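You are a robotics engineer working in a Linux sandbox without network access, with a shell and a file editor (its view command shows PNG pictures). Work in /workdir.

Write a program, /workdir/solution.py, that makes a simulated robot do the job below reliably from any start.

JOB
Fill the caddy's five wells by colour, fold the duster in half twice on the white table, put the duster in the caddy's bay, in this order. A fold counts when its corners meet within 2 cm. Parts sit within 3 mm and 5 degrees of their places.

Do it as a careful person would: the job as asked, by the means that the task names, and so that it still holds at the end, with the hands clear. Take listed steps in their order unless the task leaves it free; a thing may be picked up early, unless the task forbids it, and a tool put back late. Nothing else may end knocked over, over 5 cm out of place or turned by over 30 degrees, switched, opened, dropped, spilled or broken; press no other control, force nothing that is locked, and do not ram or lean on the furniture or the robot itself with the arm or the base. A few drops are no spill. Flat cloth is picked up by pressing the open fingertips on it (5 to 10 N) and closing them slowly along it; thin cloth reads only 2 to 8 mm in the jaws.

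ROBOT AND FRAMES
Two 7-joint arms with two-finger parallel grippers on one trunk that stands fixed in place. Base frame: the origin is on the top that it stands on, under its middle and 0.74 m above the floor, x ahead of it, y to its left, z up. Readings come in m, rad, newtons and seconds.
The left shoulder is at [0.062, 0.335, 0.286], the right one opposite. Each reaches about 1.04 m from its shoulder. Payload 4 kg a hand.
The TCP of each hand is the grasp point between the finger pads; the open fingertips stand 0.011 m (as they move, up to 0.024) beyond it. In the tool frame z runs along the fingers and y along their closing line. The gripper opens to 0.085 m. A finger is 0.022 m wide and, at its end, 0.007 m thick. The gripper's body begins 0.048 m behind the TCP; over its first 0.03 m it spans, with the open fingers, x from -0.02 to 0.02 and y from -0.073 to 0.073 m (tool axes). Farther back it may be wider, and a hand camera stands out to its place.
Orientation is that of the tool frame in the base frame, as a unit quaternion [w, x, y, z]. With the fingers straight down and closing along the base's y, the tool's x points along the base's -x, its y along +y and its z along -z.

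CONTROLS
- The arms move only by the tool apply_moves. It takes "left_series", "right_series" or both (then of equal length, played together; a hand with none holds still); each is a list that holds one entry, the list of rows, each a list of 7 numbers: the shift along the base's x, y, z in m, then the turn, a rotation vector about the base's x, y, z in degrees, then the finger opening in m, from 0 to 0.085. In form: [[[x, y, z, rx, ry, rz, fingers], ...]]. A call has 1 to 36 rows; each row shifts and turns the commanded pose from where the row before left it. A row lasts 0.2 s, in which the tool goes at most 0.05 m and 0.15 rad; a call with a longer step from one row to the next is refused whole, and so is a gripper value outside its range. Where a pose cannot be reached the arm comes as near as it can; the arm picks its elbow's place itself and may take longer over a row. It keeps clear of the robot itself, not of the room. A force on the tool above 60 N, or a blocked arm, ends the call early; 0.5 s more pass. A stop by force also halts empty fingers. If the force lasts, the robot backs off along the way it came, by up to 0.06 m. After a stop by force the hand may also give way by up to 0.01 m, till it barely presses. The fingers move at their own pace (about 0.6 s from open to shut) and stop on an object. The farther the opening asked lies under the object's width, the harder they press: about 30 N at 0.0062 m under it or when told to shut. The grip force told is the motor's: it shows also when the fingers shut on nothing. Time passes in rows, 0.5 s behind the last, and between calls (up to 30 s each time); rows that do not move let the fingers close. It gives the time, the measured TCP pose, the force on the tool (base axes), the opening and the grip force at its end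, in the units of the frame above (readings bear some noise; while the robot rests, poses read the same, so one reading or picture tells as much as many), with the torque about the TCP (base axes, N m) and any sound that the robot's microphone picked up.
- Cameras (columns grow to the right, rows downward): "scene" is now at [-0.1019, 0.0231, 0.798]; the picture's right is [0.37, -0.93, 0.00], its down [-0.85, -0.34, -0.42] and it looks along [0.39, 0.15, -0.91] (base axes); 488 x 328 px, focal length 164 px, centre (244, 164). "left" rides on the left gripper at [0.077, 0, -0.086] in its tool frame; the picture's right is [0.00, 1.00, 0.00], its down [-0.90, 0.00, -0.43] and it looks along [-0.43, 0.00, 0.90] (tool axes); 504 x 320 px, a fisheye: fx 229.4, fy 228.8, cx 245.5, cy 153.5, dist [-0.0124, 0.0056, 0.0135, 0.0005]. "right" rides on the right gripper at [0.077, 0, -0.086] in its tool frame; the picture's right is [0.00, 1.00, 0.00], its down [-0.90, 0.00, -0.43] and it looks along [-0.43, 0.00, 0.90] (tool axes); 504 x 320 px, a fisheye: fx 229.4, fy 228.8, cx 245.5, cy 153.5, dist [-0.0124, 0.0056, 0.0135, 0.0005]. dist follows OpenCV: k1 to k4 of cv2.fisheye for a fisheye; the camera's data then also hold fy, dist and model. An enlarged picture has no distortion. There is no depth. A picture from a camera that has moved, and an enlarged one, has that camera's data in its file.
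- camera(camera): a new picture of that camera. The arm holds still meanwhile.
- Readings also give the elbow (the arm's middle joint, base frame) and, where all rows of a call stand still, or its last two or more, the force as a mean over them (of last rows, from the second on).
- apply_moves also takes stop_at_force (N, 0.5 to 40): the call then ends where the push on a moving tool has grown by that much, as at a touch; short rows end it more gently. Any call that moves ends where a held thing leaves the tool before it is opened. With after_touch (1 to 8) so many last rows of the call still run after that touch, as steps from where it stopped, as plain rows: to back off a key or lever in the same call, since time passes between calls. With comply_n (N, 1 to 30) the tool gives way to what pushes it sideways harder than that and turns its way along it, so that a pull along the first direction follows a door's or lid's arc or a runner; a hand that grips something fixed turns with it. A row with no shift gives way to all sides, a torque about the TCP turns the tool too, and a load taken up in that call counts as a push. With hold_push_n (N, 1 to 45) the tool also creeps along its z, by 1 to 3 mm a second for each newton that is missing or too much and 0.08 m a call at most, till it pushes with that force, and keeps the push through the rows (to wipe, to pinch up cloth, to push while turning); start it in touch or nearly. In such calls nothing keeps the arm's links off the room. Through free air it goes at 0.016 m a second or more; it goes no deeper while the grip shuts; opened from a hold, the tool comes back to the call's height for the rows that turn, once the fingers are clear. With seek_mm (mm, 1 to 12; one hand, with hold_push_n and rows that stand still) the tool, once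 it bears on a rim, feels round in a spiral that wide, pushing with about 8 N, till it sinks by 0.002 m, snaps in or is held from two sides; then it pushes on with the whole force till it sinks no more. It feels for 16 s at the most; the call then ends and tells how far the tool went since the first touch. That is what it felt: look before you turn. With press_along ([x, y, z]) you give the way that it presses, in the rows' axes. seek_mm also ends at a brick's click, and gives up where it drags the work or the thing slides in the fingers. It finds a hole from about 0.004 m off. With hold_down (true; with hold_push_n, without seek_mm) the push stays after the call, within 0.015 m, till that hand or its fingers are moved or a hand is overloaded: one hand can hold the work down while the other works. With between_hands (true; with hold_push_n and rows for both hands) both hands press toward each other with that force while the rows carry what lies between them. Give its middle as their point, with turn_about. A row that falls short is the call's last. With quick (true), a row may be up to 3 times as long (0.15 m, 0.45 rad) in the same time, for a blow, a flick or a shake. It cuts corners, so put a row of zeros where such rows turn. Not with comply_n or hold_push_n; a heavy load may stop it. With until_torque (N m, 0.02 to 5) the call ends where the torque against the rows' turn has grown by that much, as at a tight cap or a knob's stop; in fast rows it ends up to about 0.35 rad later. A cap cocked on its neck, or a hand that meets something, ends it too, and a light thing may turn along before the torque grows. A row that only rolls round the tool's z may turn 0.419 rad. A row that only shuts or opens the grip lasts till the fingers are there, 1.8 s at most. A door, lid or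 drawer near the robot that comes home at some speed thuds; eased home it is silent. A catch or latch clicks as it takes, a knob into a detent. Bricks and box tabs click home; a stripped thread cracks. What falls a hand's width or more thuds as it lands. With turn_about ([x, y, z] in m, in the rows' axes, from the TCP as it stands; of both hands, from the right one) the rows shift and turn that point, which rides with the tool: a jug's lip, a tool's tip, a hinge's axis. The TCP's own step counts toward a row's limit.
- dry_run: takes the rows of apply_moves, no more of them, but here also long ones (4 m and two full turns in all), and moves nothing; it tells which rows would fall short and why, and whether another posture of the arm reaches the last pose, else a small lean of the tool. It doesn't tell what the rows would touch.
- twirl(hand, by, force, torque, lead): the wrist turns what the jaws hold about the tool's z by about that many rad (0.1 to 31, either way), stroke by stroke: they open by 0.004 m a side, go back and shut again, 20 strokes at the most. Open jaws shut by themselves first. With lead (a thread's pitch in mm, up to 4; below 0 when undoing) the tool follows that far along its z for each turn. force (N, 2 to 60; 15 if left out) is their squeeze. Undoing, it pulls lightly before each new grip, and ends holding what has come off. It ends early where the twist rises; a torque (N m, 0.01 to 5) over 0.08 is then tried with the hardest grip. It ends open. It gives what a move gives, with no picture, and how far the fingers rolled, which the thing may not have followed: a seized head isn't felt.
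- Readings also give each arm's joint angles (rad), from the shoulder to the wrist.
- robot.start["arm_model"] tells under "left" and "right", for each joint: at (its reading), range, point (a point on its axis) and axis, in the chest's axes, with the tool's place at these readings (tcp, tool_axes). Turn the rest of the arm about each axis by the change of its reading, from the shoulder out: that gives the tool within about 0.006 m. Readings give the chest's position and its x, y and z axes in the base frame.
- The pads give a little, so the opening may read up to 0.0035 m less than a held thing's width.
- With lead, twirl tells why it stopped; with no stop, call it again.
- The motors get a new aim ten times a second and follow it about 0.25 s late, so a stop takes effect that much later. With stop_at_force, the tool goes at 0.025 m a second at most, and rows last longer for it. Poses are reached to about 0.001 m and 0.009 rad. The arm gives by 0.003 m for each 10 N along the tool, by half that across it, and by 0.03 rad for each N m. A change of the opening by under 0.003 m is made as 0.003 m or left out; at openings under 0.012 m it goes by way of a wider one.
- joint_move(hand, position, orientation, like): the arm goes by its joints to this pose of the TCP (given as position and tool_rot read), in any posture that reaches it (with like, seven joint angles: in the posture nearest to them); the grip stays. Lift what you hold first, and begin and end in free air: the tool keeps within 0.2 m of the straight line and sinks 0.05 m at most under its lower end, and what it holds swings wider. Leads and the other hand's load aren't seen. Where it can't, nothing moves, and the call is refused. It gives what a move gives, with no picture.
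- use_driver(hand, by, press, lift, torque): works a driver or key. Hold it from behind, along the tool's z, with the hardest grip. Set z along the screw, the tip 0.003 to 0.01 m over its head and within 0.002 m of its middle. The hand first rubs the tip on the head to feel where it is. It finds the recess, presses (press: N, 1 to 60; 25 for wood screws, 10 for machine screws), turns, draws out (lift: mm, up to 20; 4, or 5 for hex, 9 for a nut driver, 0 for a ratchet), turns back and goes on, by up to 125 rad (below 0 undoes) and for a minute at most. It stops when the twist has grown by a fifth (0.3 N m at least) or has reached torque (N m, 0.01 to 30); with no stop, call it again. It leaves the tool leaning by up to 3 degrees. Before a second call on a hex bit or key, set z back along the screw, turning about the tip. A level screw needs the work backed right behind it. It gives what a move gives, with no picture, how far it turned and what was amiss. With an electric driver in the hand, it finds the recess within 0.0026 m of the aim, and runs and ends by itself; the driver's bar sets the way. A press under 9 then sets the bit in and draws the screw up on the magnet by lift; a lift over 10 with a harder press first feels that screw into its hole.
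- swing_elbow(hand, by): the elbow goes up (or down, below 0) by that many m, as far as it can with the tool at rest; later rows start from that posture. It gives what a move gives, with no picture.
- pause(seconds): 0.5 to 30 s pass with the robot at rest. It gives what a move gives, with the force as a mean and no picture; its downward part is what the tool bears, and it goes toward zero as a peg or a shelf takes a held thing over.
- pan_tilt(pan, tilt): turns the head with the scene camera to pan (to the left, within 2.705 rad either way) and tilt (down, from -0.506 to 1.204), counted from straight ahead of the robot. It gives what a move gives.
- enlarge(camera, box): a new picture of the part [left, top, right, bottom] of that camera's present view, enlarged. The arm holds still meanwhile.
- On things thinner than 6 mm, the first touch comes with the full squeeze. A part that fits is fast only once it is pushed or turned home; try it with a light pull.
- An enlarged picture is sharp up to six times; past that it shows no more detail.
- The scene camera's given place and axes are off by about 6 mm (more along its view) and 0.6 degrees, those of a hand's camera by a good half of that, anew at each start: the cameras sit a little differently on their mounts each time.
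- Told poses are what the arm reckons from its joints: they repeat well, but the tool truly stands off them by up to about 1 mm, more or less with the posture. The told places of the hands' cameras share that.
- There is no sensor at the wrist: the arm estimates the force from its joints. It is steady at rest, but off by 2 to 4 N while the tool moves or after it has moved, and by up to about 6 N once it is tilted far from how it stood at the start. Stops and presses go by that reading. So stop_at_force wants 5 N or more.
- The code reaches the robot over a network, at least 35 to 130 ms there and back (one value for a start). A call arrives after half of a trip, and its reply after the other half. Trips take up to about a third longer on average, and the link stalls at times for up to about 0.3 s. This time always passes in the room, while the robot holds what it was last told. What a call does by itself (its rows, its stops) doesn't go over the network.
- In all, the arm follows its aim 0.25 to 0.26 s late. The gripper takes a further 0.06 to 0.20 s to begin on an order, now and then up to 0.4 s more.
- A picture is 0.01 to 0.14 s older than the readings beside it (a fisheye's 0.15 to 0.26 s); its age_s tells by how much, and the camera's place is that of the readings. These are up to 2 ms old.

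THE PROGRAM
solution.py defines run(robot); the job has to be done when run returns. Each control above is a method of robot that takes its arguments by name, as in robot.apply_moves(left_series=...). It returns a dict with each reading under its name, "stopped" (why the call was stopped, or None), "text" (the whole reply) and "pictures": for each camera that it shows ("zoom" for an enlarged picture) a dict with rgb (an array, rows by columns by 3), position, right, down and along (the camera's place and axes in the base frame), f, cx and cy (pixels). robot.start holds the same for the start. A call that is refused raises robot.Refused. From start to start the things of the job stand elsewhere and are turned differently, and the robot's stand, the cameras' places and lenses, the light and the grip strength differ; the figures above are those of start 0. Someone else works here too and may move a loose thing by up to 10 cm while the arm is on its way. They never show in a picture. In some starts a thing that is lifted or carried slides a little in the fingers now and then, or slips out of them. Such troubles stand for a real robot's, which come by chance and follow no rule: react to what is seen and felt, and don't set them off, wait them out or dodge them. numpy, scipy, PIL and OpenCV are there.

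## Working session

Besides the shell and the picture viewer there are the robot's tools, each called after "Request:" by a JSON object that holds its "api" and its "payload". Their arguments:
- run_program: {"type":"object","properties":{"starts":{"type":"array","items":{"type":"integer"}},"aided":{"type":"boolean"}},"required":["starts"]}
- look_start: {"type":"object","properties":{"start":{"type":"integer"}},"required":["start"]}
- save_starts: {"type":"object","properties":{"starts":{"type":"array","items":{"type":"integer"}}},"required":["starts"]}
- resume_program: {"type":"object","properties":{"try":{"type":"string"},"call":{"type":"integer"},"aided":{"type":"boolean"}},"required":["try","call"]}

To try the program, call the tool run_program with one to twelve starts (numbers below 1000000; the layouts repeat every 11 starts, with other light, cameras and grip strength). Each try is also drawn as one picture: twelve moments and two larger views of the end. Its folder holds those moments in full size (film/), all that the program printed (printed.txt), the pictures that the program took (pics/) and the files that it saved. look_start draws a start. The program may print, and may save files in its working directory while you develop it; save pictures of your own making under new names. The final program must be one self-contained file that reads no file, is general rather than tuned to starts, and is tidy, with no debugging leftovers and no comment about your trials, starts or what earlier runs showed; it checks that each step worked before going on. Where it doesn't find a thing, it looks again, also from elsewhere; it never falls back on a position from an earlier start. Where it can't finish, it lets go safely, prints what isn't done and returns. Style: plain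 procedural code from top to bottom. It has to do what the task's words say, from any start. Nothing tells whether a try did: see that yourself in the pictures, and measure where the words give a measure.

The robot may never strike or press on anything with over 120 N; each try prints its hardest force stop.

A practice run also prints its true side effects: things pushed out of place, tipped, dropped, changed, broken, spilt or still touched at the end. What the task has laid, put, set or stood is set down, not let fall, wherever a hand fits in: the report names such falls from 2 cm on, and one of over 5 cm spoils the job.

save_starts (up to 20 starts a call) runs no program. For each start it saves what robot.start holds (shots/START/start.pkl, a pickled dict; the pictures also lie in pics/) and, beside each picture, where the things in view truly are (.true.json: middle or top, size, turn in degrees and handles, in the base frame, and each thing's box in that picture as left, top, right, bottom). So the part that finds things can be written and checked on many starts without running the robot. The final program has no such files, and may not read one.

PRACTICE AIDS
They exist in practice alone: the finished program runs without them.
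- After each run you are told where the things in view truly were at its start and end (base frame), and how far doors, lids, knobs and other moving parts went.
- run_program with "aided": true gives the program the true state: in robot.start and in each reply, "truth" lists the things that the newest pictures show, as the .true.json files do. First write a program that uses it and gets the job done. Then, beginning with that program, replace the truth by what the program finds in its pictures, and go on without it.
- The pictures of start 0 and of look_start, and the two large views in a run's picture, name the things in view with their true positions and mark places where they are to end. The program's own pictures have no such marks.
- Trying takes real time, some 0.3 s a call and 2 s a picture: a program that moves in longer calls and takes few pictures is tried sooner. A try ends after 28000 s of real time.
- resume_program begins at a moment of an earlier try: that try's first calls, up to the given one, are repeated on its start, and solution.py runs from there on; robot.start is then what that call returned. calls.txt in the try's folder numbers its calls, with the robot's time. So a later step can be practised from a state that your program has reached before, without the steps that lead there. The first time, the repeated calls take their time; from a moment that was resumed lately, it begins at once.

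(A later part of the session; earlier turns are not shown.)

```bash
cd /workdir; cat src/g_duster.py
```

```text
# ---------------------------------------------------------------- seeing the duster

SIDE = 0.309
FINE = 0.001
PACE = 0.002  # from one point of a stretch of hem to the next


def duster_patch(pic, places, z):
    """Which of the places belong to the largest orange patch on the table."""
    orange = (from_above(pic, colour_map(pic, "orange"), places, z) > 0.5) & (places[..., 0] < S["edge"] + (0.01 if S["wall"] else 0.1))
    labels, count = ndimage.label(orange)
    if not count:
        return orange
    return ndimage.binary_fill_holes(labels == 1 + np.argmax(np.bincount(labels[orange])[1:]))


def map_duster(pic, spots, z):
    """What the picture shows round the spots, seen from above: places, the duster's patch and its shade."""
    low, high = spots.min(0) - 0.04, spots.max(0) + 0.04
    places = np.dstack(np.meshgrid(np.arange(low[0], high[0], FINE), np.arange(low[1], high[1], FINE), indexing="ij"))
    shade = np.log(from_above(pic, pic["balanced"][..., 1], places, z, 1.0) + 0.02).astype(np.float32)
    seen = {"pic": pic, "level": z, "places": places, "patch": duster_patch(pic, places, z), "shade": shade}
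    return dict(seen, corners=find_corners(seen))


def see_duster(z=0.002):
    """Maps the duster with the head's camera, or with a hand's where that can't see it."""
    for hand, place in [("scene", None)] + [(h, (0.2, y)) for y in (0, 0.3, -0.3) for h in HANDS]:
        if hand == "scene" or view(hand, at(place, 0), 0.45, 10, (0, 40, -40)):
            wide = look(hand, [[x, y, 0] for x in (-0.15, 0.65) for y in (-0.6, 0.6)] if hand == "scene" else None)
            spots = MAP[duster_patch(wide, MAP, z)]
            if len(spots) > 50:
                close = look(hand, [around(spot, 0.03, z, z) for spot in spots[::5]])
                return map_duster(close, spots, z)
    raise Stuck("the duster was not found on the table")


def nudged(image, shift):
    """The map as seen shift (in cells) further on."""
    return cv2.warpAffine(image, np.array([[1, 0, -shift[1]], [0, 1, -shift[0]]], float), image.shape[::-1],
                          borderMode=cv2.BORDER_REPLICATE)


def along_line(image, way, first, last):
    """The map's mean from first to last cells along way."""
    steps = np.arange(first, last + 1, 2)
    return sum(nudged(image, way * step) for step in steps) / len(steps)


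def read_map(seen, image, spots):
    return ndimage.map_coordinates(image, np.moveaxis((spots - seen["places"][0, 0]) / FINE, -1, 0), order=1, mode="nearest")


def free_depth(seen, tip, inward):
    """How far in from a corner's tip the cloth lies smooth."""
    depths = np.arange(0.018, 0.08, 0.002)
    spots = tip + depths[:, None, None] * inward + np.linspace(-0.006, 0.006, 5)[:, None] * left_of(inward)
    shade = read_map(seen, ndimage.gaussian_filter(seen["shade"], 1.5), spots)
    rough = ((np.abs(shade - np.median(shade[:4])) > 0.2) | (read_map(seen, seen["patch"] * 1.0, spots) < 0.5)).any(1)
    return depths[np.argmax(rough)] if rough.any() else depths[-1]


def find_corners(seen):
    """The duster's corners that show, where two dark hems end at a right angle, the clearest first."""
    shade, patch = ndimage.gaussian_filter(seen["shade"], 0.8), seen["patch"].astype(np.float32)
    turns = np.arange(0, 360, 10)
    arms = np.zeros((2, len(turns)) + patch.shape, np.float32)
    for k, turn in enumerate(turns):
        way = toward(turn)
        across = left_of(way) * 5.5
        inner, outer = nudged(shade, across) - shade, nudged(shade, -across) - shade
        hem = np.clip(np.minimum(np.minimum(inner, outer + 0.08), 0.95 - inner) / 0.28, 0, 1) * patch * nudged(patch, across)
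        for side, sign in enumerate((1, -1)):
            beyond = along_line(hem, sign * way, -15, -7)
            arms[side, (k + side * 18) % 36] = along_line(hem, sign * way, 7, 25) - 0.5 * beyond
    scores = np.array([np.minimum(arms[0], np.roll(arms[1], -spread, axis=0)) - 0.04 * abs(spread - 9) for spread in (8, 9, 10)])
    best = scores.max((0, 1))
    corners = []
    for i, j in np.argwhere((best == ndimage.maximum_filter(best, 21)) & (best > 0.45)):
        spread, k = np.unravel_index(np.argmax(scores[:, :, i, j]), scores.shape[:2])
        inward = toward(turns[k] + 40 + 5 * spread)
        tip = seen["places"][i, j] - 0.0035 * inward
        outside = np.round([i, j] + 11 * toward(heading(inward) + np.array([-110, 110, 180])).T).astype(int)
        bare = 1 - patch[tuple(np.clip(outside, 0, np.array(patch.shape) - 1).T)].mean()
        if all(np.linalg.norm(tip - corner["tip"]) > 0.01 for corner in corners):
            corners.append({"tip": tip, "inward": inward, "clear": best[i, j], "bare": bare, "depth": free_depth(seen, tip, inward)})
    return sorted(corners, key=lambda corner: -corner["clear"])


def outline_of(seen):
    """The points of the duster's outline, the way into the cloth at each, and which lie on the dark hem."""
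    contours, _ = cv2.findContours(seen["patch"].astype(np.uint8), cv2.RETR_EXTERNAL, cv2.CHAIN_APPROX_NONE)
    outline = seen["places"][0, 0] + max(contours, key=len)[:, 0, ::-1] * FINE
    inward = toward(heading((np.roll(outline, -8, axis=0) - np.roll(outline, 8, axis=0)).T) + 90).T
    shades = [read_map(seen, seen["shade"], outline + depth * inward) for depth in (0.002, 0.01)]
    return outline, inward, ndimage.median_filter(shades[1] - shades[0], 9, mode="wrap") > 0.22


def hem_runs(seen):
    """The unbroken stretches of hem on the duster's outline, anticlockwise: points, ways along, and how far in it lies smooth."""
    outline = ndimage.gaussian_filter1d(outline_of(seen)[0], 2, axis=0, mode="wrap")
    length = np.append(0, np.cumsum(np.linalg.norm(np.diff(outline, axis=0), axis=1)))
    points = np.array([np.interp(np.arange(0, length[-1], PACE), length, column) for column in outline.T]).T
    ways = toward(heading((np.roll(points, -3, axis=0) - np.roll(points, 3, axis=0)).T)).T
    spots = points + np.arange(72)[:, None, None] * FINE * left_of(ways.T).T
    shade = read_map(seen, ndimage.gaussian_filter(seen["shade"], 0.6), spots)
    step = (shade[5:11] - shade[1:7] - np.abs(shade[9:15] - shade[5:11])).max(0)
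    crossed = np.median(np.abs(np.roll(shade, 1, axis=1) - np.roll(shade, -1, axis=1))[8:16], axis=0) > 0.14
    bent = np.sum(np.roll(ways, 7, axis=0) * np.roll(ways, -7, axis=0), axis=1) < 0.62
    good = ndimage.median_filter(step > 0.17, 11, mode="wrap") & ~crossed & ~bent
    rough = (np.abs(shade[12:] - shade[9:-3]) > 0.16) | (read_map(seen, seen["patch"] * 1.0, spots[12:]) < 0.5)
    free = (10 + np.where(rough.any(0), rough.argmax(0), len(rough))) * FINE
    order = np.roll(np.arange(len(good)), -np.argmin(good))
    labels, count = ndimage.label(good[order])
    runs = [order[labels == k + 1] for k in range(count)]
    return [{"points": points[run], "ways": ways[run], "free": free[run]} for run in runs if len(run) > 20]


def four_corners(seen, hemmed=False):
    """Where the sides of a four-sided patch meet, anticlockwise: the tip and the ways to the next and the last corner.

    With hemmed, only the hem counts as a side. A corner whose sides don't show is None.
    """
    outline, inward, hem = outline_of(seen)
    box = cv2.boxPoints(cv2.minAreaRect((outline * 1000).astype(np.float32))).astype(float) / 1000
    box = box[np.argsort(heading((box - box.mean(0)).T))]
    corners = []
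    for k, rough in enumerate(box):
        sides, lines = [box[k - 3] - rough, box[k - 1] - rough], []
        for side, across in (sides, sides[::-1]):
            along, off = (outline - rough) @ unit(side), (outline - rough) @ unit(across)
            near = (along > 0.025) & (along < 0.48 * np.linalg.norm(side)) & (off < 0.045) & (inward @ unit(across) > 0.9)
            points = outline[near & (hem | (not hemmed))]
            if len(points) > 0.14 * np.linalg.norm(side) / FINE:
                fit = cv2.fitLine((points * 1000).astype(np.float32), cv2.DIST_HUBER, 0, 0.01, 0.01).ravel().astype(float)
                lines.append((fit[:2] * np.sign(fit[:2] @ side), fit[2:] / 1000))
        if len(lines) < 2 or abs(lines[0][0] @ lines[1][0]) > 0.4:
            corners.append(None)
            continue
        tip = np.linalg.solve([left_of(way) for way, _ in lines], [left_of(way) @ point for way, point in lines])
        corners.append({"tip": tip, "ways": [way for way, _ in lines]})
    return corners


def judged(seen, meet, inward):
    """The corner that belongs where two hems would meet, with how it lies: flat, rough, or hidden under the cloth."""
    tip = meet
    near = [(np.linalg.norm(corner["tip"] - tip), corner["clear"], corner["inward"] @ inward) for corner in seen["corners"]]
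    outline, _, hem = outline_of(seen)
    apart = np.linalg.norm(outline - tip, axis=1)
    if any(off < 0.012 and clear > 0.9 and square_on > 0.9 for off, clear, square_on in near):
        lies, close = "flat", outline[apart < apart.min() + 0.015]
        tip = close[np.argsort(close @ inward)[:3]].mean(0)
    elif (any(off < 0.09 and clear > 0.8 or off < 0.007 for off, clear, _ in near)
          or hem[apart < apart.min() + 0.012].mean() > 0.8):
        lies = "rough"
    else:
        lies = "hidden"
    return {"tip": tip, "meet": meet, "inward": inward, "lies": lies}


def sheet_corners(seen):
    """The judged corners of a duster that lies nearly open, as far as their hems show."""
    corners = four_corners(seen, hemmed=True) if share_open(seen) > 0.85 else []
    return [judged(seen, corner["tip"], unit(sum(corner["ways"]))) for corner in corners if corner]


def tip_shown(seen, corner):
    """Where a corner's tip shows, counted from where its hems would meet, and how far that shifts as it rises; None if they don't show."""
    eye, ways = seen["pic"]["pose"][0], np.array([turned(corner["inward"], turn) for turn in (45, -45)])
    slant = (corner["meet"] - eye[:2]) / eye[2]
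    outline = (outline_of(seen)[0] - corner["meet"]) @ ways.T if seen["patch"].any() else np.zeros((0, 2))
    hems = [outline[(np.abs(outline[:, k]) < 0.015) & (np.abs(outline[:, 1 - k] - 0.055) < 0.02), k] for k in (0, 1)]
    if min(len(hem) for hem in hems) < 10:
        return None
    close = (outline[np.linalg.norm(outline, axis=1) < 0.05] - [np.median(hem) for hem in hems]) @ ways
    return close[np.argsort(close @ (0.6 * unit(slant) - corner["inward"]))[-3:]].mean(0), slant


def creases_of(seen, tips):
    """The two pairs of facing edge middles, each with the way in from there, by which a flat duster can be folded."""
    outline, middles = outline_of(seen)[0], []
    for a, b in zip(tips, np.roll(tips, -1, axis=0)):
        middle, inward = (a + b) / 2, left_of(unit(b - a))
        near = outline[np.argsort(np.linalg.norm(outline - middle, axis=1))[:20]]
        middles.append({"spot": middle + inward * np.mean((near - middle) @ inward), "inward": inward})
    return sorted(zip(middles, middles[2:]), key=lambda pair: abs(pair[0]["inward"][0]))


def slackest(corners):
    """The two corners of the open duster that lie too close to each other by the most, and by how much."""
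    tips = np.array([corner["tip"] for corner in corners])
    skew = np.linalg.norm(tips[0] - tips[2]) - np.linalg.norm(tips[1] - tips[3])
    lacks = [(SIDE - side, k, k - 3) for k, side in enumerate(sides_of(tips))] + [(0.66 * skew, 1, 3), (-0.66 * skew, 0, 2)]
    lack, a, b = max(lacks)
    return [corners[a], corners[b]], lack


def sides_of(corners):
    return np.linalg.norm(np.roll(corners, -1, axis=0) - corners, axis=1)


def share_open(seen):
    return seen["patch"].sum() * (FINE / SIDE) ** 2


def unmoved(seen):
    """Whether the head's camera shows no cloth beside the place where the duster was seen. A second alarm in a row is ignored."""
    if S.pop("alarm", False) or seen["pic"]["camera"] != "scene":
        return True
    spots = seen["places"][seen["patch"]][::400]
    places = square(spots.mean(0), 0.33, 0.002)
    pic = look("scene", [around(spot, 0.07) for spot in spots])
    now, before = (from_above(p, colour_map(p, "orange"), places, 0.002) > 0.5 for p in (pic, seen["pic"]))
    value = from_above(pic, pic["hsv"][..., 2], places, 0.002)
    now &= value > 0.5 * np.median(value[before])
    new = now & ~ndimage.binary_dilation(before, iterations=2) & (places[..., 0] < S["edge"] - 0.005)
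    new &= ndimage.binary_propagation(now & before, mask=now)
    trace("unmoved", new.sum(), now.sum())
    S["alarm"] = new.sum() >= 60
    return not S["alarm"]


def folded_corners(seen, way):
    """The corners of the folded duster, anticlockwise, first the two of the side that faces way; None if it isn't four-sided."""
    corners = four_corners(seen)
    if None in corners:
        return None
    tips = np.array([corner["tip"] for corner in corners])
    return np.roll(tips, -np.argmax((tips + np.roll(tips, -1, axis=0)) @ way), axis=0)


def moved(corners, place, turn, share=1.0):
    """The corners on that share of the way on which their middle goes to place and they turn."""
    middle = corners.mean(0)
    return middle + share * (place - middle) + turned(corners - middle, share * turn)


def refitted(seen, corners, usable):
    """The corners of the folded duster, moved to fit the usable points of its outline; None if they don't."""
    def misses(shift):
        tips = moved(corners, shift[:2], shift[2])
        return np.min([to_segment(outline, a, b) for a, b in zip(tips, np.roll(tips, 1, axis=0))], axis=0)

    outline = outline_of(seen)[0][::3]
    outline = outline[usable(outline)]
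    if len(outline) < 40:
        return None
    best = optimize.least_squares(misses, [*corners.mean(0), 0], loss="soft_l1", f_scale=0.002, x_scale=[0.001, 0.001, 0.3]).x
    trace("refit", best, np.percentile(misses(best), [50, 85, 100]), moved(corners, best[:2], best[2]).round(3).tolist())
    return moved(corners, best[:2], best[2]) if np.percentile(misses(best), 85) < 0.006 else None


def found_again(seen, corners):
    """The corners of the folded duster, which may have been slid and may hang over the table's edge; None if its shape has changed."""
    return refitted(seen, moved(corners, seen["places"][seen["patch"]].mean(0), 0), lambda points: beyond_edges(points) < -0.008)


def dragged(corners, out):
    """The corners of the folded duster, which is held on the side of out, going by the part of it that still lies flat."""
    limit = (corners @ out).min() + 0.1
    seen = map_duster(look("scene", [around(corner, 0.05) for corner in corners]), corners, 0.005)
    tips = refitted(seen, corners, lambda points: points @ out < limit) if seen["patch"].any() else None
    return corners if tips is None else tips


def layer_gap(seen, corner):
    """How far apart the tips of the layers look at the pack's free corner. The top layer's ends where a hem or a crease begins."""
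    places, patch, out = seen["places"], seen["patch"], -corner["inward"]
    red, green, _ = np.moveaxis(seen["pic"]["balanced"], 2, 0)
    red = np.where(glaring(seen["pic"]), green / 0.6, red)
    red, green = (from_above(seen["pic"], image, places, seen["level"]) + 0.002 for image in (red, green))
    tint, smooth = ndimage.gaussian_filter(green / red, 0.6), ndimage.gaussian_gradient_magnitude(np.log(red + 0.02), 1.2) < 0.05
    inner = patch & (np.linalg.norm(places - corner["tip"] + 0.075 * out, axis=2) < 0.02)
    if not inner.any():
        return np.inf
    hem = patch & (tint < np.median(tint[patch]) - 0.04)
    labels, _ = ndimage.label(ndimage.binary_opening(patch & smooth & ~hem))
    top, cloth = places[labels == 1 + np.argmax(np.bincount(labels[inner], minlength=2)[1:])], places[patch]
    end = top[np.argsort(top @ out)[-3:]].mean(0)
    hemmed = all(np.sum(np.linalg.norm(places[hem] - end - turned(0.014 * out, turn), axis=1) < 0.007) > 15 for turn in (-118, 118))
    tips = [end + 0.007 * out] + [cloth[np.argmax(cloth @ turned(out, turn))] for turn in (-32, 32)]
    trace("tips", np.array(tips).round(4).tolist(), hemmed)
    return cdist(tips, tips).max() if hemmed and cdist(tips, [corner["tip"]]).min() < 0.025 else np.inf


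def corner_gap(seen, corner):
    """The gap between the layers' tips as a hand's camera sees it aslant from outside, so that standing up counts too."""
    tip, z = corner["tip"], seen["level"]
    middle = tip + 0.025 * corner["inward"]
    for off, hand in itertools.product((180, 150, 210, 120, 240), sorted(HANDS, key=lambda hand: np.linalg.norm(S["shoulder"][hand][:2] - tip))):
        if view(hand, at(tip, z), 0.22, 30, [heading(corner["inward"]) + off - heading(tip - S["shoulder"][hand][:2])]):
            seen = map_duster(look(hand, around(middle, 0.075, z, z)), around(middle, 0.02)[:, :2], z)
            break
    gap = layer_gap(seen, corner)
    trace("gap", gap, hand, off, tip, corner["inward"])
    return gap
```

```bash
cd /workdir; cat src/h_cloth.py
```

```text
# ---------------------------------------------------------------- pinching and laying cloth

# Ways of laying hanging cloth. stops: how far before their end the hands pass, and how high. The cloth
# ends from behind to ahead of the hands and half to either side. With inland, it first hangs over the
# table's edge and the hands end that far from it. With swing, it is then drawn round by that angle.
KITE = dict(stops=((-0.37, 0.44), (-0.35, 0.4), (0, 0.05)), behind=0.38, ahead=0.03, half=0.07, overhang=-0.06, ease=45)
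SHEET = dict(stops=((-0.317, 0.337), (-0.312, 0.307), (-0.265, 0.27), (-0.16, 0.165), (-0.06, 0.072), (0, 0.046)),
             behind=0.272, ahead=0.038, half=0.155, overhang=0.1, ease=30)
FLAPPING = dict(SHEET, stops=((-0.325, 0.385), (-0.322, 0.335), (-0.26, 0.28)) + SHEET["stops"][3:], behind=0.294, ahead=0.04, ease=40)
OVER_EDGE = dict(SHEET, stops=((-0.355, 0.36), (-0.355, 0.19), (-0.275, 0.17), (-0.17, 0.1), (-0.09, 0.065), (0, 0.046)),
                 ease=50, inland=0.297)
STRIP = dict(stops=((-0.2, 0.2), (-0.19, 0.175), (-0.13, 0.145), (-0.07, 0.1), (-0.03, 0.05), (0, 0.032)),
             behind=0.15, ahead=0.01, half=0.155, overhang=0.05, ease=15)
STRIP_OVER_EDGE = dict(STRIP, stops=((-0.22, 0.2), (-0.22, 0.1), (-0.16, 0.075), (-0.08, 0.05), (0, 0.032)), inland=0.185, ease=50)
STRIP_SWUNG = dict(STRIP_OVER_EDGE, swing=90)
EASINGS = np.array(sorted(itertools.product(range(-50, 51, 10), repeat=2), key=lambda tilt: np.hypot(*tilt)))
RIDGE = 0.0016  # the least that the jaws read on a ridge of cloth
PINCH = 0.042  # the opening from which one layer is pinched
INSET = 0.012  # how far inside a corner's tip the outer finger is set
TIPS = 0.0225  # how far the half-shut fingertips stand beyond the TCP


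def fingertips(pose):
    return pose[..., :2] + TIPS * axes_of(pose)[..., :2, 2]


def eased(hand, pose, most, count):
    """So many of the poses that the arm can take by tilting about the fingertips, the least tilted first.

    On the table the jaws stay level.
    """
    tilts = EASINGS[(np.hypot(*EASINGS.T) <= most) & ((EASINGS[:, 1] == 0) | (pose[2] > 0.045))]
    poses = np.tile(pose, (len(tilts), 1))
    poses[:, 4:6] += tilts
    poses[:, :2] += fingertips(pose) - fingertips(poses)
    poses = poses[posture(hand, poses)[2] > 0.04][:count]
    return poses[(gap_to_robot(hand, poses) > 0.012) & (gap_to_table(poses) > 0.01)] if len(poses) else poses


def passable(paths, things):
    """Whether the hands can follow the paths, clear of things and of each other."""
    return (all(fits(hand, poses, things, 0.0, 0.005) for hand, poses in paths.items())
            and (len(paths) < 2 or gap_between(paths).min() > 0.005))


def pinch_poses(hand, spot, closing, opening, slack=0, leans=(0,)):
    """The poses in which the hand can pinch at spot, closing along that heading or slack beside it."""
    poses, things = [], obstacles(duster=False)
    for turn, off, lean in itertools.product((90, -90), sorted({-slack, 0, slack}), leans):
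        pose = make_pose(spot, 0.025, closing + turn + off, lean, opening=opening)
        for pose in eased(hand, wound(hand, changed(pose, spot - fingertips(pose))), 0 if lean else 20, 5)[:1]:
            if fits(hand, np.array([pose, changed(pose, z=0.1)]), things, 0.0):
                poses.append(pose)
    return poses


def pinch_choices(*pinches, slack=0, leans=(0,)):
    """All ways in which the hands can make the pinches (spot, closing, opening), one each."""
    choices = []
    for hands in itertools.permutations(HANDS, len(pinches)):
        poses = [pinch_poses(hand, *pinch, slack, leans) for hand, pinch in zip(hands, pinches)]
        choices += [dict(zip(hands, choice)) for choice in itertools.product(*poses)]
    return [grips for grips in choices
            if len(grips) < 2 or min(gap_between(grips).min(), gap_to_crossing(grips["left"][:3], grips["right"][:3])) > 0.015]


def jaw_line(pose, closing):
    """The way along which the jaws close, taken in the sense of the heading closing."""
    way = toward(pose[3] + 90)
    return way * np.sign(way @ toward(closing))


def carried(grips, place, turn, ease):
    """The grips moved as one, their middle to place, and turned; None if they can't get there.

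    The hands tilt by up to ease where they need that to reach or to keep clear of each other.
    """
    middle = np.mean([pose[:3] for pose in grips.values()], axis=0)
    poses, strain = {}, {}
    for hand, pose in grips.items():
        new = changed(pose, (0, 0, 0, turn), opening=0.0)
        new[:3] = place + at(turned((pose[:3] - middle)[:2], turn), pose[2] - middle[2])
        poses[hand] = eased(hand, new, ease, 12 * len(grips))
        strain[hand] = np.sum((poses[hand] - new)[:, 4:6] ** 2, axis=1)
        if not len(poses[hand]):
            return None
    least = {hand: poses[hand][0] for hand in grips}
    if len(grips) < 2 or gap_between(least).min() > 0.012:
        return least
    cost = np.where(gaps_crosswise(poses) > 0.012, strain["left"][:, None] + strain["right"], np.inf)
    best = np.unravel_index(np.argmin(cost), cost.shape)
    return {hand: poses[hand][best[HANDS.index(hand)]] for hand in grips} if np.isfinite(cost[best]) else None


def spanned(grips, span):
    """The grips of both hands, moved apart until their fingertips are span from each other."""
    apart = fingertips(grips["left"]) - fingertips(grips["right"])
    shift = (unit(apart) * span - apart) / 2
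    return {"left": changed(grips["left"], shift), "right": changed(grips["right"], -shift)}


def places_to_lay(lay, way):
    """Where the hands may end so that the cloth lies on the open table, and what each place costs."""
    things = obstacles(duster=False)
    things = np.vstack([robot_feet() + [0, 0, 0.012], things[:, :3] + np.outer(things[:, 3] > 0.1, [0, 0, 0.03])])[:, None]
    middles = np.array(list(itertools.product(np.arange(0.15, 0.5, 0.012), np.arange(-0.24, 0.25, 0.03))))
    ends = middles + way * (lay["behind"] - lay["ahead"]) / 2
    if "inland" in lay:
        brink, inland = S["edges"][0]
        ends = brink + lay["inland"] * way + np.outer(np.arange(-0.12, 0.121, 0.015), left_of(way))
        middles = ends - way * (lay["behind"] - lay["ahead"]) / 2
    along, across = (things[..., :2] - ends) @ way, np.abs((things[..., :2] - ends) @ left_of(way))
    good = np.full(len(ends), "inland" not in lay or way @ toward(inland) > 0.99)
    for behind, gap, overhang in ((lay["behind"], 0.02, -0.016), (-lay["stops"][0][0], 0.0, lay["overhang"])):
        beyond = np.maximum(np.maximum(-behind - along, along - lay["ahead"]), 0)
        good &= (np.hypot(beyond, np.maximum(across - lay["half"], 0)) - things[..., 2]).min(0) > gap
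        good &= ends[:, 0] + max(way[0] * lay["ahead"], -way[0] * behind) + lay["half"] * abs(way[1]) < S["edge"] + overhang
    return ends[good], np.linalg.norm(middles[good] - [min(S["edge"] - 0.175, 0.4), 0], axis=1)


def course_of(lay, end, way):
    """The places by which the hands' middle passes, each with how far the cloth is swung about the hand farthest ahead."""
    side = np.sign(left_of(way)[0])
    pivot = end + 0.14 * side * left_of(way)
    return ([(at(end + back * way, z), 0) for back, z in lay["stops"]]
            + [(at(pivot + turned(end - pivot, swing), lay["stops"][-1][1]), swing) for swing in side * np.arange(15, lay.get("swing", 0) + 1, 15)])


def room_to_let_go(poses):
    """Whether the hands can open and draw aside in the poses without coming near the leaflet."""
    return gap_to_things(np.array([changed(pose, opening=0.07) for pose in poses.values()]), S["tall"][S["tall"][:, 3] < 0.5]) > 0.045


def plan_lay(choices, leads, lay, liked):
    """Picks grips among the choices and the stops by which they lay the cloth on the table, or None.

    leads are the headings, as the cloth is held now, that may go first; liked(grips) are the best to lay along.
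    """
    options = []
    for direction in range(-180, 180, 15):
        ends, costs = places_to_lay(lay, toward(direction))
        for grips, lead in itertools.product(choices, leads):
            turn = wrap(direction - lead)
            winding = max(abs(pose[3] - bearing(hand, pose)) + 2 * abs(pose[4]) for hand, pose in grips.items())
            cost = 0.0004 * abs(turn) + 0.0002 * winding + 0.002 * np.abs(wrap(direction - np.array(liked(grips)))).min()
            options += [(cost + extra, grips, turn, toward(direction), end) for end, extra in zip(ends, costs)]
    things, top, failures = obstacles(duster=False), lay["stops"][0][1], collections.Counter()
    for cost, grips, turn, way, end in sorted(options, key=lambda option: option[0]):
        if failures[id(grips), turn] > 15 or sum(failures.values()) > 1200:
            continue
        stops, course = [], course_of(lay, end, way)
        for place, swing in course[::-1]:
            stops.insert(0, carried(grips, place, turn + swing, lay["ease"]))
            if stops[0] is None:
                break
        else:
            middle = np.mean([pose[:3] for pose in grips.values()], axis=0)
            heights = [top] if np.linalg.norm(middle[:2] - bay_frame()[0]) < 0.15 else [min(top, 0.3), top / 2]
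            lifts = (carried(grips, at(middle, max(middle[2], z)), 0, lay["ease"]) for z in heights)
            stops.insert(0, next((lift for lift in lifts if lift), None))
            if stops[0] is not None and room_to_let_go(stops[-1]) and passable(together(grips, stops, 0.05), things):
                trace("plan", cost, turn, way.round(2), end, {hand: pose[3:6] for hand, pose in grips.items()})
                return {"grips": grips, "stops": stops, "way": turned(way, course[-1][1]), "turn": turn + course[-1][1], "cost": cost}
        failures[id(grips), turn] += 1
    trace("no plan", len(choices), len(options))
    return None


def holding(*hands):
    return all(S["aim"][hand][6] == 0 and width(hand) > 0.0006 for hand in hands)


def hover(grips):
    """Brings the hands over the poses; tells whether they got there."""
    goals = {hand: changed(pose, z=0.085) for hand, pose in grips.items()}
    return travel_together({hand: goal for hand, goal in goals.items() if np.abs(goal - S["aim"][hand]).max() > 0.001}, 0.1, obstacles(duster=False))


def touch(grips, seen, sweeps=None):
    """Sets the fingertips on the cloth in the poses, if it still lies as seen; tells whether they stand there.

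    With sweeps, the hands come down aslant, from that far before their places.
    """
    park(*(hand for hand in HANDS if hand not in grips))
    before = {hand: changed(pose, -sweeps[hand]) for hand, pose in grips.items()} if sweeps else grips
    if not hover(before) or seen and not unmoved(seen):
        return False
    if sweeps:
        move_together({hand: changed(pose, z=0.05) for hand, pose in before.items()},
                      {hand: changed(pose, 0.2 * sweeps[hand], z=0.033) for hand, pose in before.items()},
                      {hand: changed(pose, z=0.029) for hand, pose in grips.items()}, step=0.008)
    come_down(grips)
    return True


def come_down(grips):
    move_together({hand: changed(pose, z=min(0.045, S["aim"][hand][2])) for hand, pose in grips.items()})
    for hand in grips:
        move(hand, changed(S["aim"][hand], z=0.005), step=0.004, stop_at_force=5)


def shut_on_cloth(grips, push, drifts=None):
    """Shuts the pressed fingers slowly along the cloth while the hands drift."""
    starts, opening = dict(S["aim"]), max(pose[6] for pose in grips.values())
    shares = [1, *np.arange(opening, 0.009, -0.0063) / opening, 0]
    for _ in range(2):
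        play({hand: np.array([changed(starts[hand], drifts[hand] * (1 - share) if drifts else (), S["aim"][hand][2], pose[6] * share)
                              for share in shares]) for hand, pose in grips.items()}, hold_push_n=push, press_along=[0, 0, -1])
        if not S["now"]["stopped"]:
            break
        shares = np.linspace(min(1, max(width(hand) for hand in grips) / opening), 0, 4)
    rest()
    trace("pinched", [(hand, round(float(measured(hand)[2]), 4), width(hand)) for hand in grips], push)


def pinch(grips, seen, push, drifts=None, sweeps=None):
    """Pinches the cloth in the poses, if it still lies as seen; tells whether the jaws hold it. Empty jaws try harder."""
    if not touch(grips, seen, sweeps):
        return False
    empty = grips
    for tries in range(3):
        if tries:
            move_together({hand: changed(S["aim"][hand], z=0.036, opening=0.012) for hand in empty},
                          {hand: changed(pose, z=0.05) for hand, pose in empty.items()})
            come_down(empty)
        shut_on_cloth(empty, push + 4 * tries, drifts)
        empty = {hand: pose for hand, pose in grips.items() if width(hand) < RIDGE}
        if not empty:
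            break
    return holding(*grips)


def spread_fingers(shifts, opening, push):
    """Opens the pressed fingers on the cloth while the hands shift, and lifts them off."""
    starts, shares = dict(S["aim"]), np.append([0] * 5, np.linspace(0, 1, 17))
    for _ in range(3):
        play({hand: np.array([changed(starts[hand], share * shift, S["aim"][hand][2], max(starts[hand][6], share * opening)) for share in shares])
              for hand, shift in shifts.items()}, hold_push_n=push, press_along=[0, 0, -1])
        if not S["now"]["stopped"] or any(width(hand) > starts[hand][6] + 0.015 for hand in shifts):
            break
    move_together({hand: changed(S["aim"][hand], z=0.08) for hand in shifts})


def unpinch(outs, opening, back=0.0):
    """Sets pinches down, backing off by that much, and spreads them flat: the finger on the side of out draws away."""
    move_together({hand: changed(S["aim"][hand], -back * out, z=0.032) for hand, out in outs.items()}, step=0.005)
    spread_fingers({hand: (opening / 2 + back) * out for hand, out in outs.items()}, opening, 9)


def effort(grips):
    return sum(np.abs(pose - S["aim"][hand])[:6] @ [300, 300, 0, 1, 3, 3] for hand, pose in grips.items())


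def stroke(seen, corners, inset, turn, shift):
    """Opens pressed fingers at corners, turned off their diagonals, while the hands go outward by shift to inset from the tips.

    Tells whether the hands could get at the corners.
    """
    spots = [(corner["tip"] + inset * corner["inward"], heading(corner["inward"]) + turn, 0.08) for corner in corners]
    choices = pinch_choices(*spots, slack=20) or pinch_choices(*spots, slack=20, leans=(-20, 20))
    if not choices:
        return False
    ends = min(choices, key=effort)
    shifts = {hand: -shift * corner["inward"] for hand, corner in zip(ends, corners)}
    trace("iron", [corner["tip"] for corner in corners], inset)
    if not touch({hand: changed(pose, -shifts[hand], opening=0.004) for hand, pose in ends.items()}, seen):
        return False
    spread_fingers(shifts, 0.08, 10)
    return True


def iron(seen, corners):
    """Smooths out what pinches have left in corners, along each diagonal and then across it; tells whether the hands could get at them."""
    along = stroke(seen, corners, 0.03, 0, 0.036)
    if along:
        stroke(None, corners, 0.036, 90, 0.0)
    return along


def uncurl(seen, corners, opening=0.032):
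    """Takes the curl out of corners: each is pinched along its diagonal and spread flat again.

    Tells whether the hands could get at the corners.
    """
    inset = 0.27 * opening
    spots = [(corner["tip"] + (inset + opening / 2) * corner["inward"], heading(corner["inward"]), opening) for corner in corners]
    choices = pinch_choices(*spots) or pinch_choices(*spots, slack=20)
    if not choices:
        return False
    grips = min(choices, key=effort)
    inward = {hand: jaw_line(pose, spot[1]) for (hand, pose), spot in zip(grips.items(), spots)}
    trace("uncurl", inset, [corner["tip"] for corner in corners])
    if not touch(grips, seen, {hand: -0.025 * way for hand, way in inward.items()}):
        return False
    shut_on_cloth(grips, 7, {hand: opening / 2 * way for hand, way in inward.items()})
    spread_fingers({hand: -(opening / 2 + 0.0065) * way for hand, way in inward.items()}, opening + 0.013, 7)
    return True


def stretch(seen, corners, by):
    """Draws the cloth between two corners taut: the hands press on them and move apart. Tells whether they could get at them."""
    spots = [(corner["tip"] + 0.035 * corner["inward"], heading(corner["inward"]) + 90, 0.02) for corner in corners]
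    choices = pinch_choices(*spots, slack=20) or pinch_choices(*spots, slack=60)
    if not choices:
        return False
    grips, way = min(choices, key=effort), unit(corners[0]["tip"] - corners[1]["tip"])
    trace("stretch", by, [corner["tip"] for corner in corners])
    if touch(grips, seen):
        spread_fingers({hand: sign * by / 2 * way for hand, sign in zip(grips, (1, -1))}, 0.02, 6)
    return True


def treat(seen, corners, treatment, *how):
    """Treats two of the corners at once, or else one; tells whether the hands could get at any."""
    return any(treatment(seen, list(some), *how) for count in (2, 1) for some in itertools.combinations(corners, count))


def room_round(corners):
    """The gap between the folded duster and what stands on the table."""
    things = np.vstack([robot_feet(), obstacles(duster=False)[:, :3] + [0, 0, 0.005]])
    return min((to_segment(things[:, :2], a, b) - things[:, 2]).min() for a, b in zip(corners, np.roll(corners, 1, axis=0)))


def way_to_slide(corners, place, turn):
    """The hand, and its first and last pose, that can slide the folded duster straight to place and turn it; or None."""
    middle, things = corners.mean(0), obstacles(duster=False)
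    if any(room_round(moved(corners, place, turn, share)) < min(0.004, room_round(corners)) for share in np.arange(1, 0, -0.06)):
        return None
    hands = sorted(HANDS, key=lambda hand: abs(np.linalg.norm(S["shoulder"][hand][:2] - (place + middle) / 2) - 0.42))
    for lean, off, hand in itertools.product((0, 20, -20, 30, -30), (0, 45, -45, 90, -90), hands):
        yaw = heading((place + middle) / 2 - S["shoulder"][hand][:2]) + off
        start, end = (make_pose(spot, 0.02, yaw + share * turn, lean, opening=0.07) for spot, share in ((middle, -0.5), (place, 0.5)))
        start, end = changed(start, middle - fingertips(start)), changed(end, place - fingertips(end))
        if fits(hand, np.vstack([start, line(start, end)]), things, 0.05, 0.02):
            return hand, start, end
    return None


def plan_slide(corners, goals, suits):
    """The next slide, with its place, toward the best of the goals (place, turn, extra cost) at which the corners suit; or None.

    Where the straight way is barred, it leads to a place from which the way is open.
    """
    def cost(goal):
        return np.linalg.norm(goal[0] - middle) + 0.001 * abs(goal[1]) + goal[2] - 5 * min(room_round(moved(corners, *goal[:2])), 0.03)

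    middle = corners.mean(0)
    good = (goal for goal in sorted(goals, key=cost) if room_round(moved(corners, *goal[:2])) > 0.004 and suits(moved(corners, *goal[:2])))
    good, again = itertools.tee(itertools.islice(good, 12))
    for place, turn, _ in good:
        way = way_to_slide(corners, place, turn)
        if way:
            return *way, place
    for place, turn, _ in itertools.islice(again, 2):
        stages = [(stage, turn, 2 * np.linalg.norm(stage - place) ** 2) for stage in square((0.21, 0), 0.18, 0.02).reshape(-1, 2)]
        for stage, _, _ in sorted(stages, key=lambda stage: cost(stage) + np.linalg.norm(stage[0] - place)):
            way = way_to_slide(moved(corners, stage, turn), place, 0) and way_to_slide(corners, stage, turn)
            if way:
                return *way, stage
    return None


def slide(seen, corners, hand, start, end, place):
    """Slides the folded duster under pressed fingers; gives where its corners then ought to be."""
    trace("slide", hand, start, end, place)
    if not touch({hand: start}, seen):
        return corners
    start = S["aim"][hand]
    play({hand: np.vstack([start, line(start, changed(end, z=start[2]), 0.012, 5.5)])}, hold_push_n=5, press_along=[0, 0, -1])
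    move(hand, changed(S["aim"][hand], z=0.09))
    return moved(corners, place, S["aim"][hand][3] - start[3])


def follow(plan):
    """Lifts the cloth and lays it by the plan; tells whether it is still held at the end."""
    for stops, step in ((plan["stops"][:2], 0.025), (plan["stops"][2:], 0.018)):
        for _ in range(2):
            arrived = move_together(*stops, step=step)
            hindered = S["now"]["stopped"] and "left the tool" not in S["now"]["stopped"]
            rest()
            trace("laid", arrived, [width(hand) for hand in plan["grips"]], [(S["aim"][hand] - stops[-1][hand]).round(3) for hand in plan["grips"]] if not arrived else "")
            glance("laid")
            if hindered or not holding(*plan["grips"]):
                return False
            if arrived:
                break
            stops = stops[-1:]
    S["laid by"] = [pose[:2] for pose in plan["stops"][-1].values()]
    return all(np.abs(S["aim"][hand] - pose)[:3].max() < 0.03 for hand, pose in plan["stops"][-1].items())


def let_go(*hands, opening=0.022):
    """Opens the jaws, draws the fingers off the cloth and lifts the hands."""
    play({hand: np.array([changed(S["aim"][hand], opening=max(opening, S["aim"][hand][6]))] * 3) for hand in hands})
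    off = {hand: changed(S["aim"][hand], -0.045 * axes_of(S["aim"][hand])[:, 2]) for hand in hands}
    move_together(off, {hand: changed(pose, (0, 0, 0.03)) for hand, pose in off.items()})


def kite_headings(grips):
    return [90 if "left" in grips else -90]


def put_down():
    """Gets the duster out of the hands, laid on the table, and the arms out of the way."""
    busy = [hand for hand in HANDS if S["aim"][hand][6] == 0 or S["aim"][hand][2] < 0.07]
    if busy:
        rest()
    held = sorted((hand for hand in busy if holding(hand)), key=lambda hand: S["aim"][hand][0])
    for hand in busy:
        if hand not in held[:1] and S["aim"][hand][2] < 0.35:
            let_go(hand)
        elif hand not in held[:1]:
            grip(hand, 0.03)
    if held:
        hand = held[0]
        if S["aim"][hand][2] > 0.07:
            park(other(hand))
            plan = plan_lay([{hand: S["aim"][hand]}], range(0, 360, 45), KITE, kite_headings)
            if plan is None or not follow(plan):
                move(hand, changed(S["aim"][hand], z=0.06), stop_at_force=10)
        let_go(hand)
    park(*HANDS)
```

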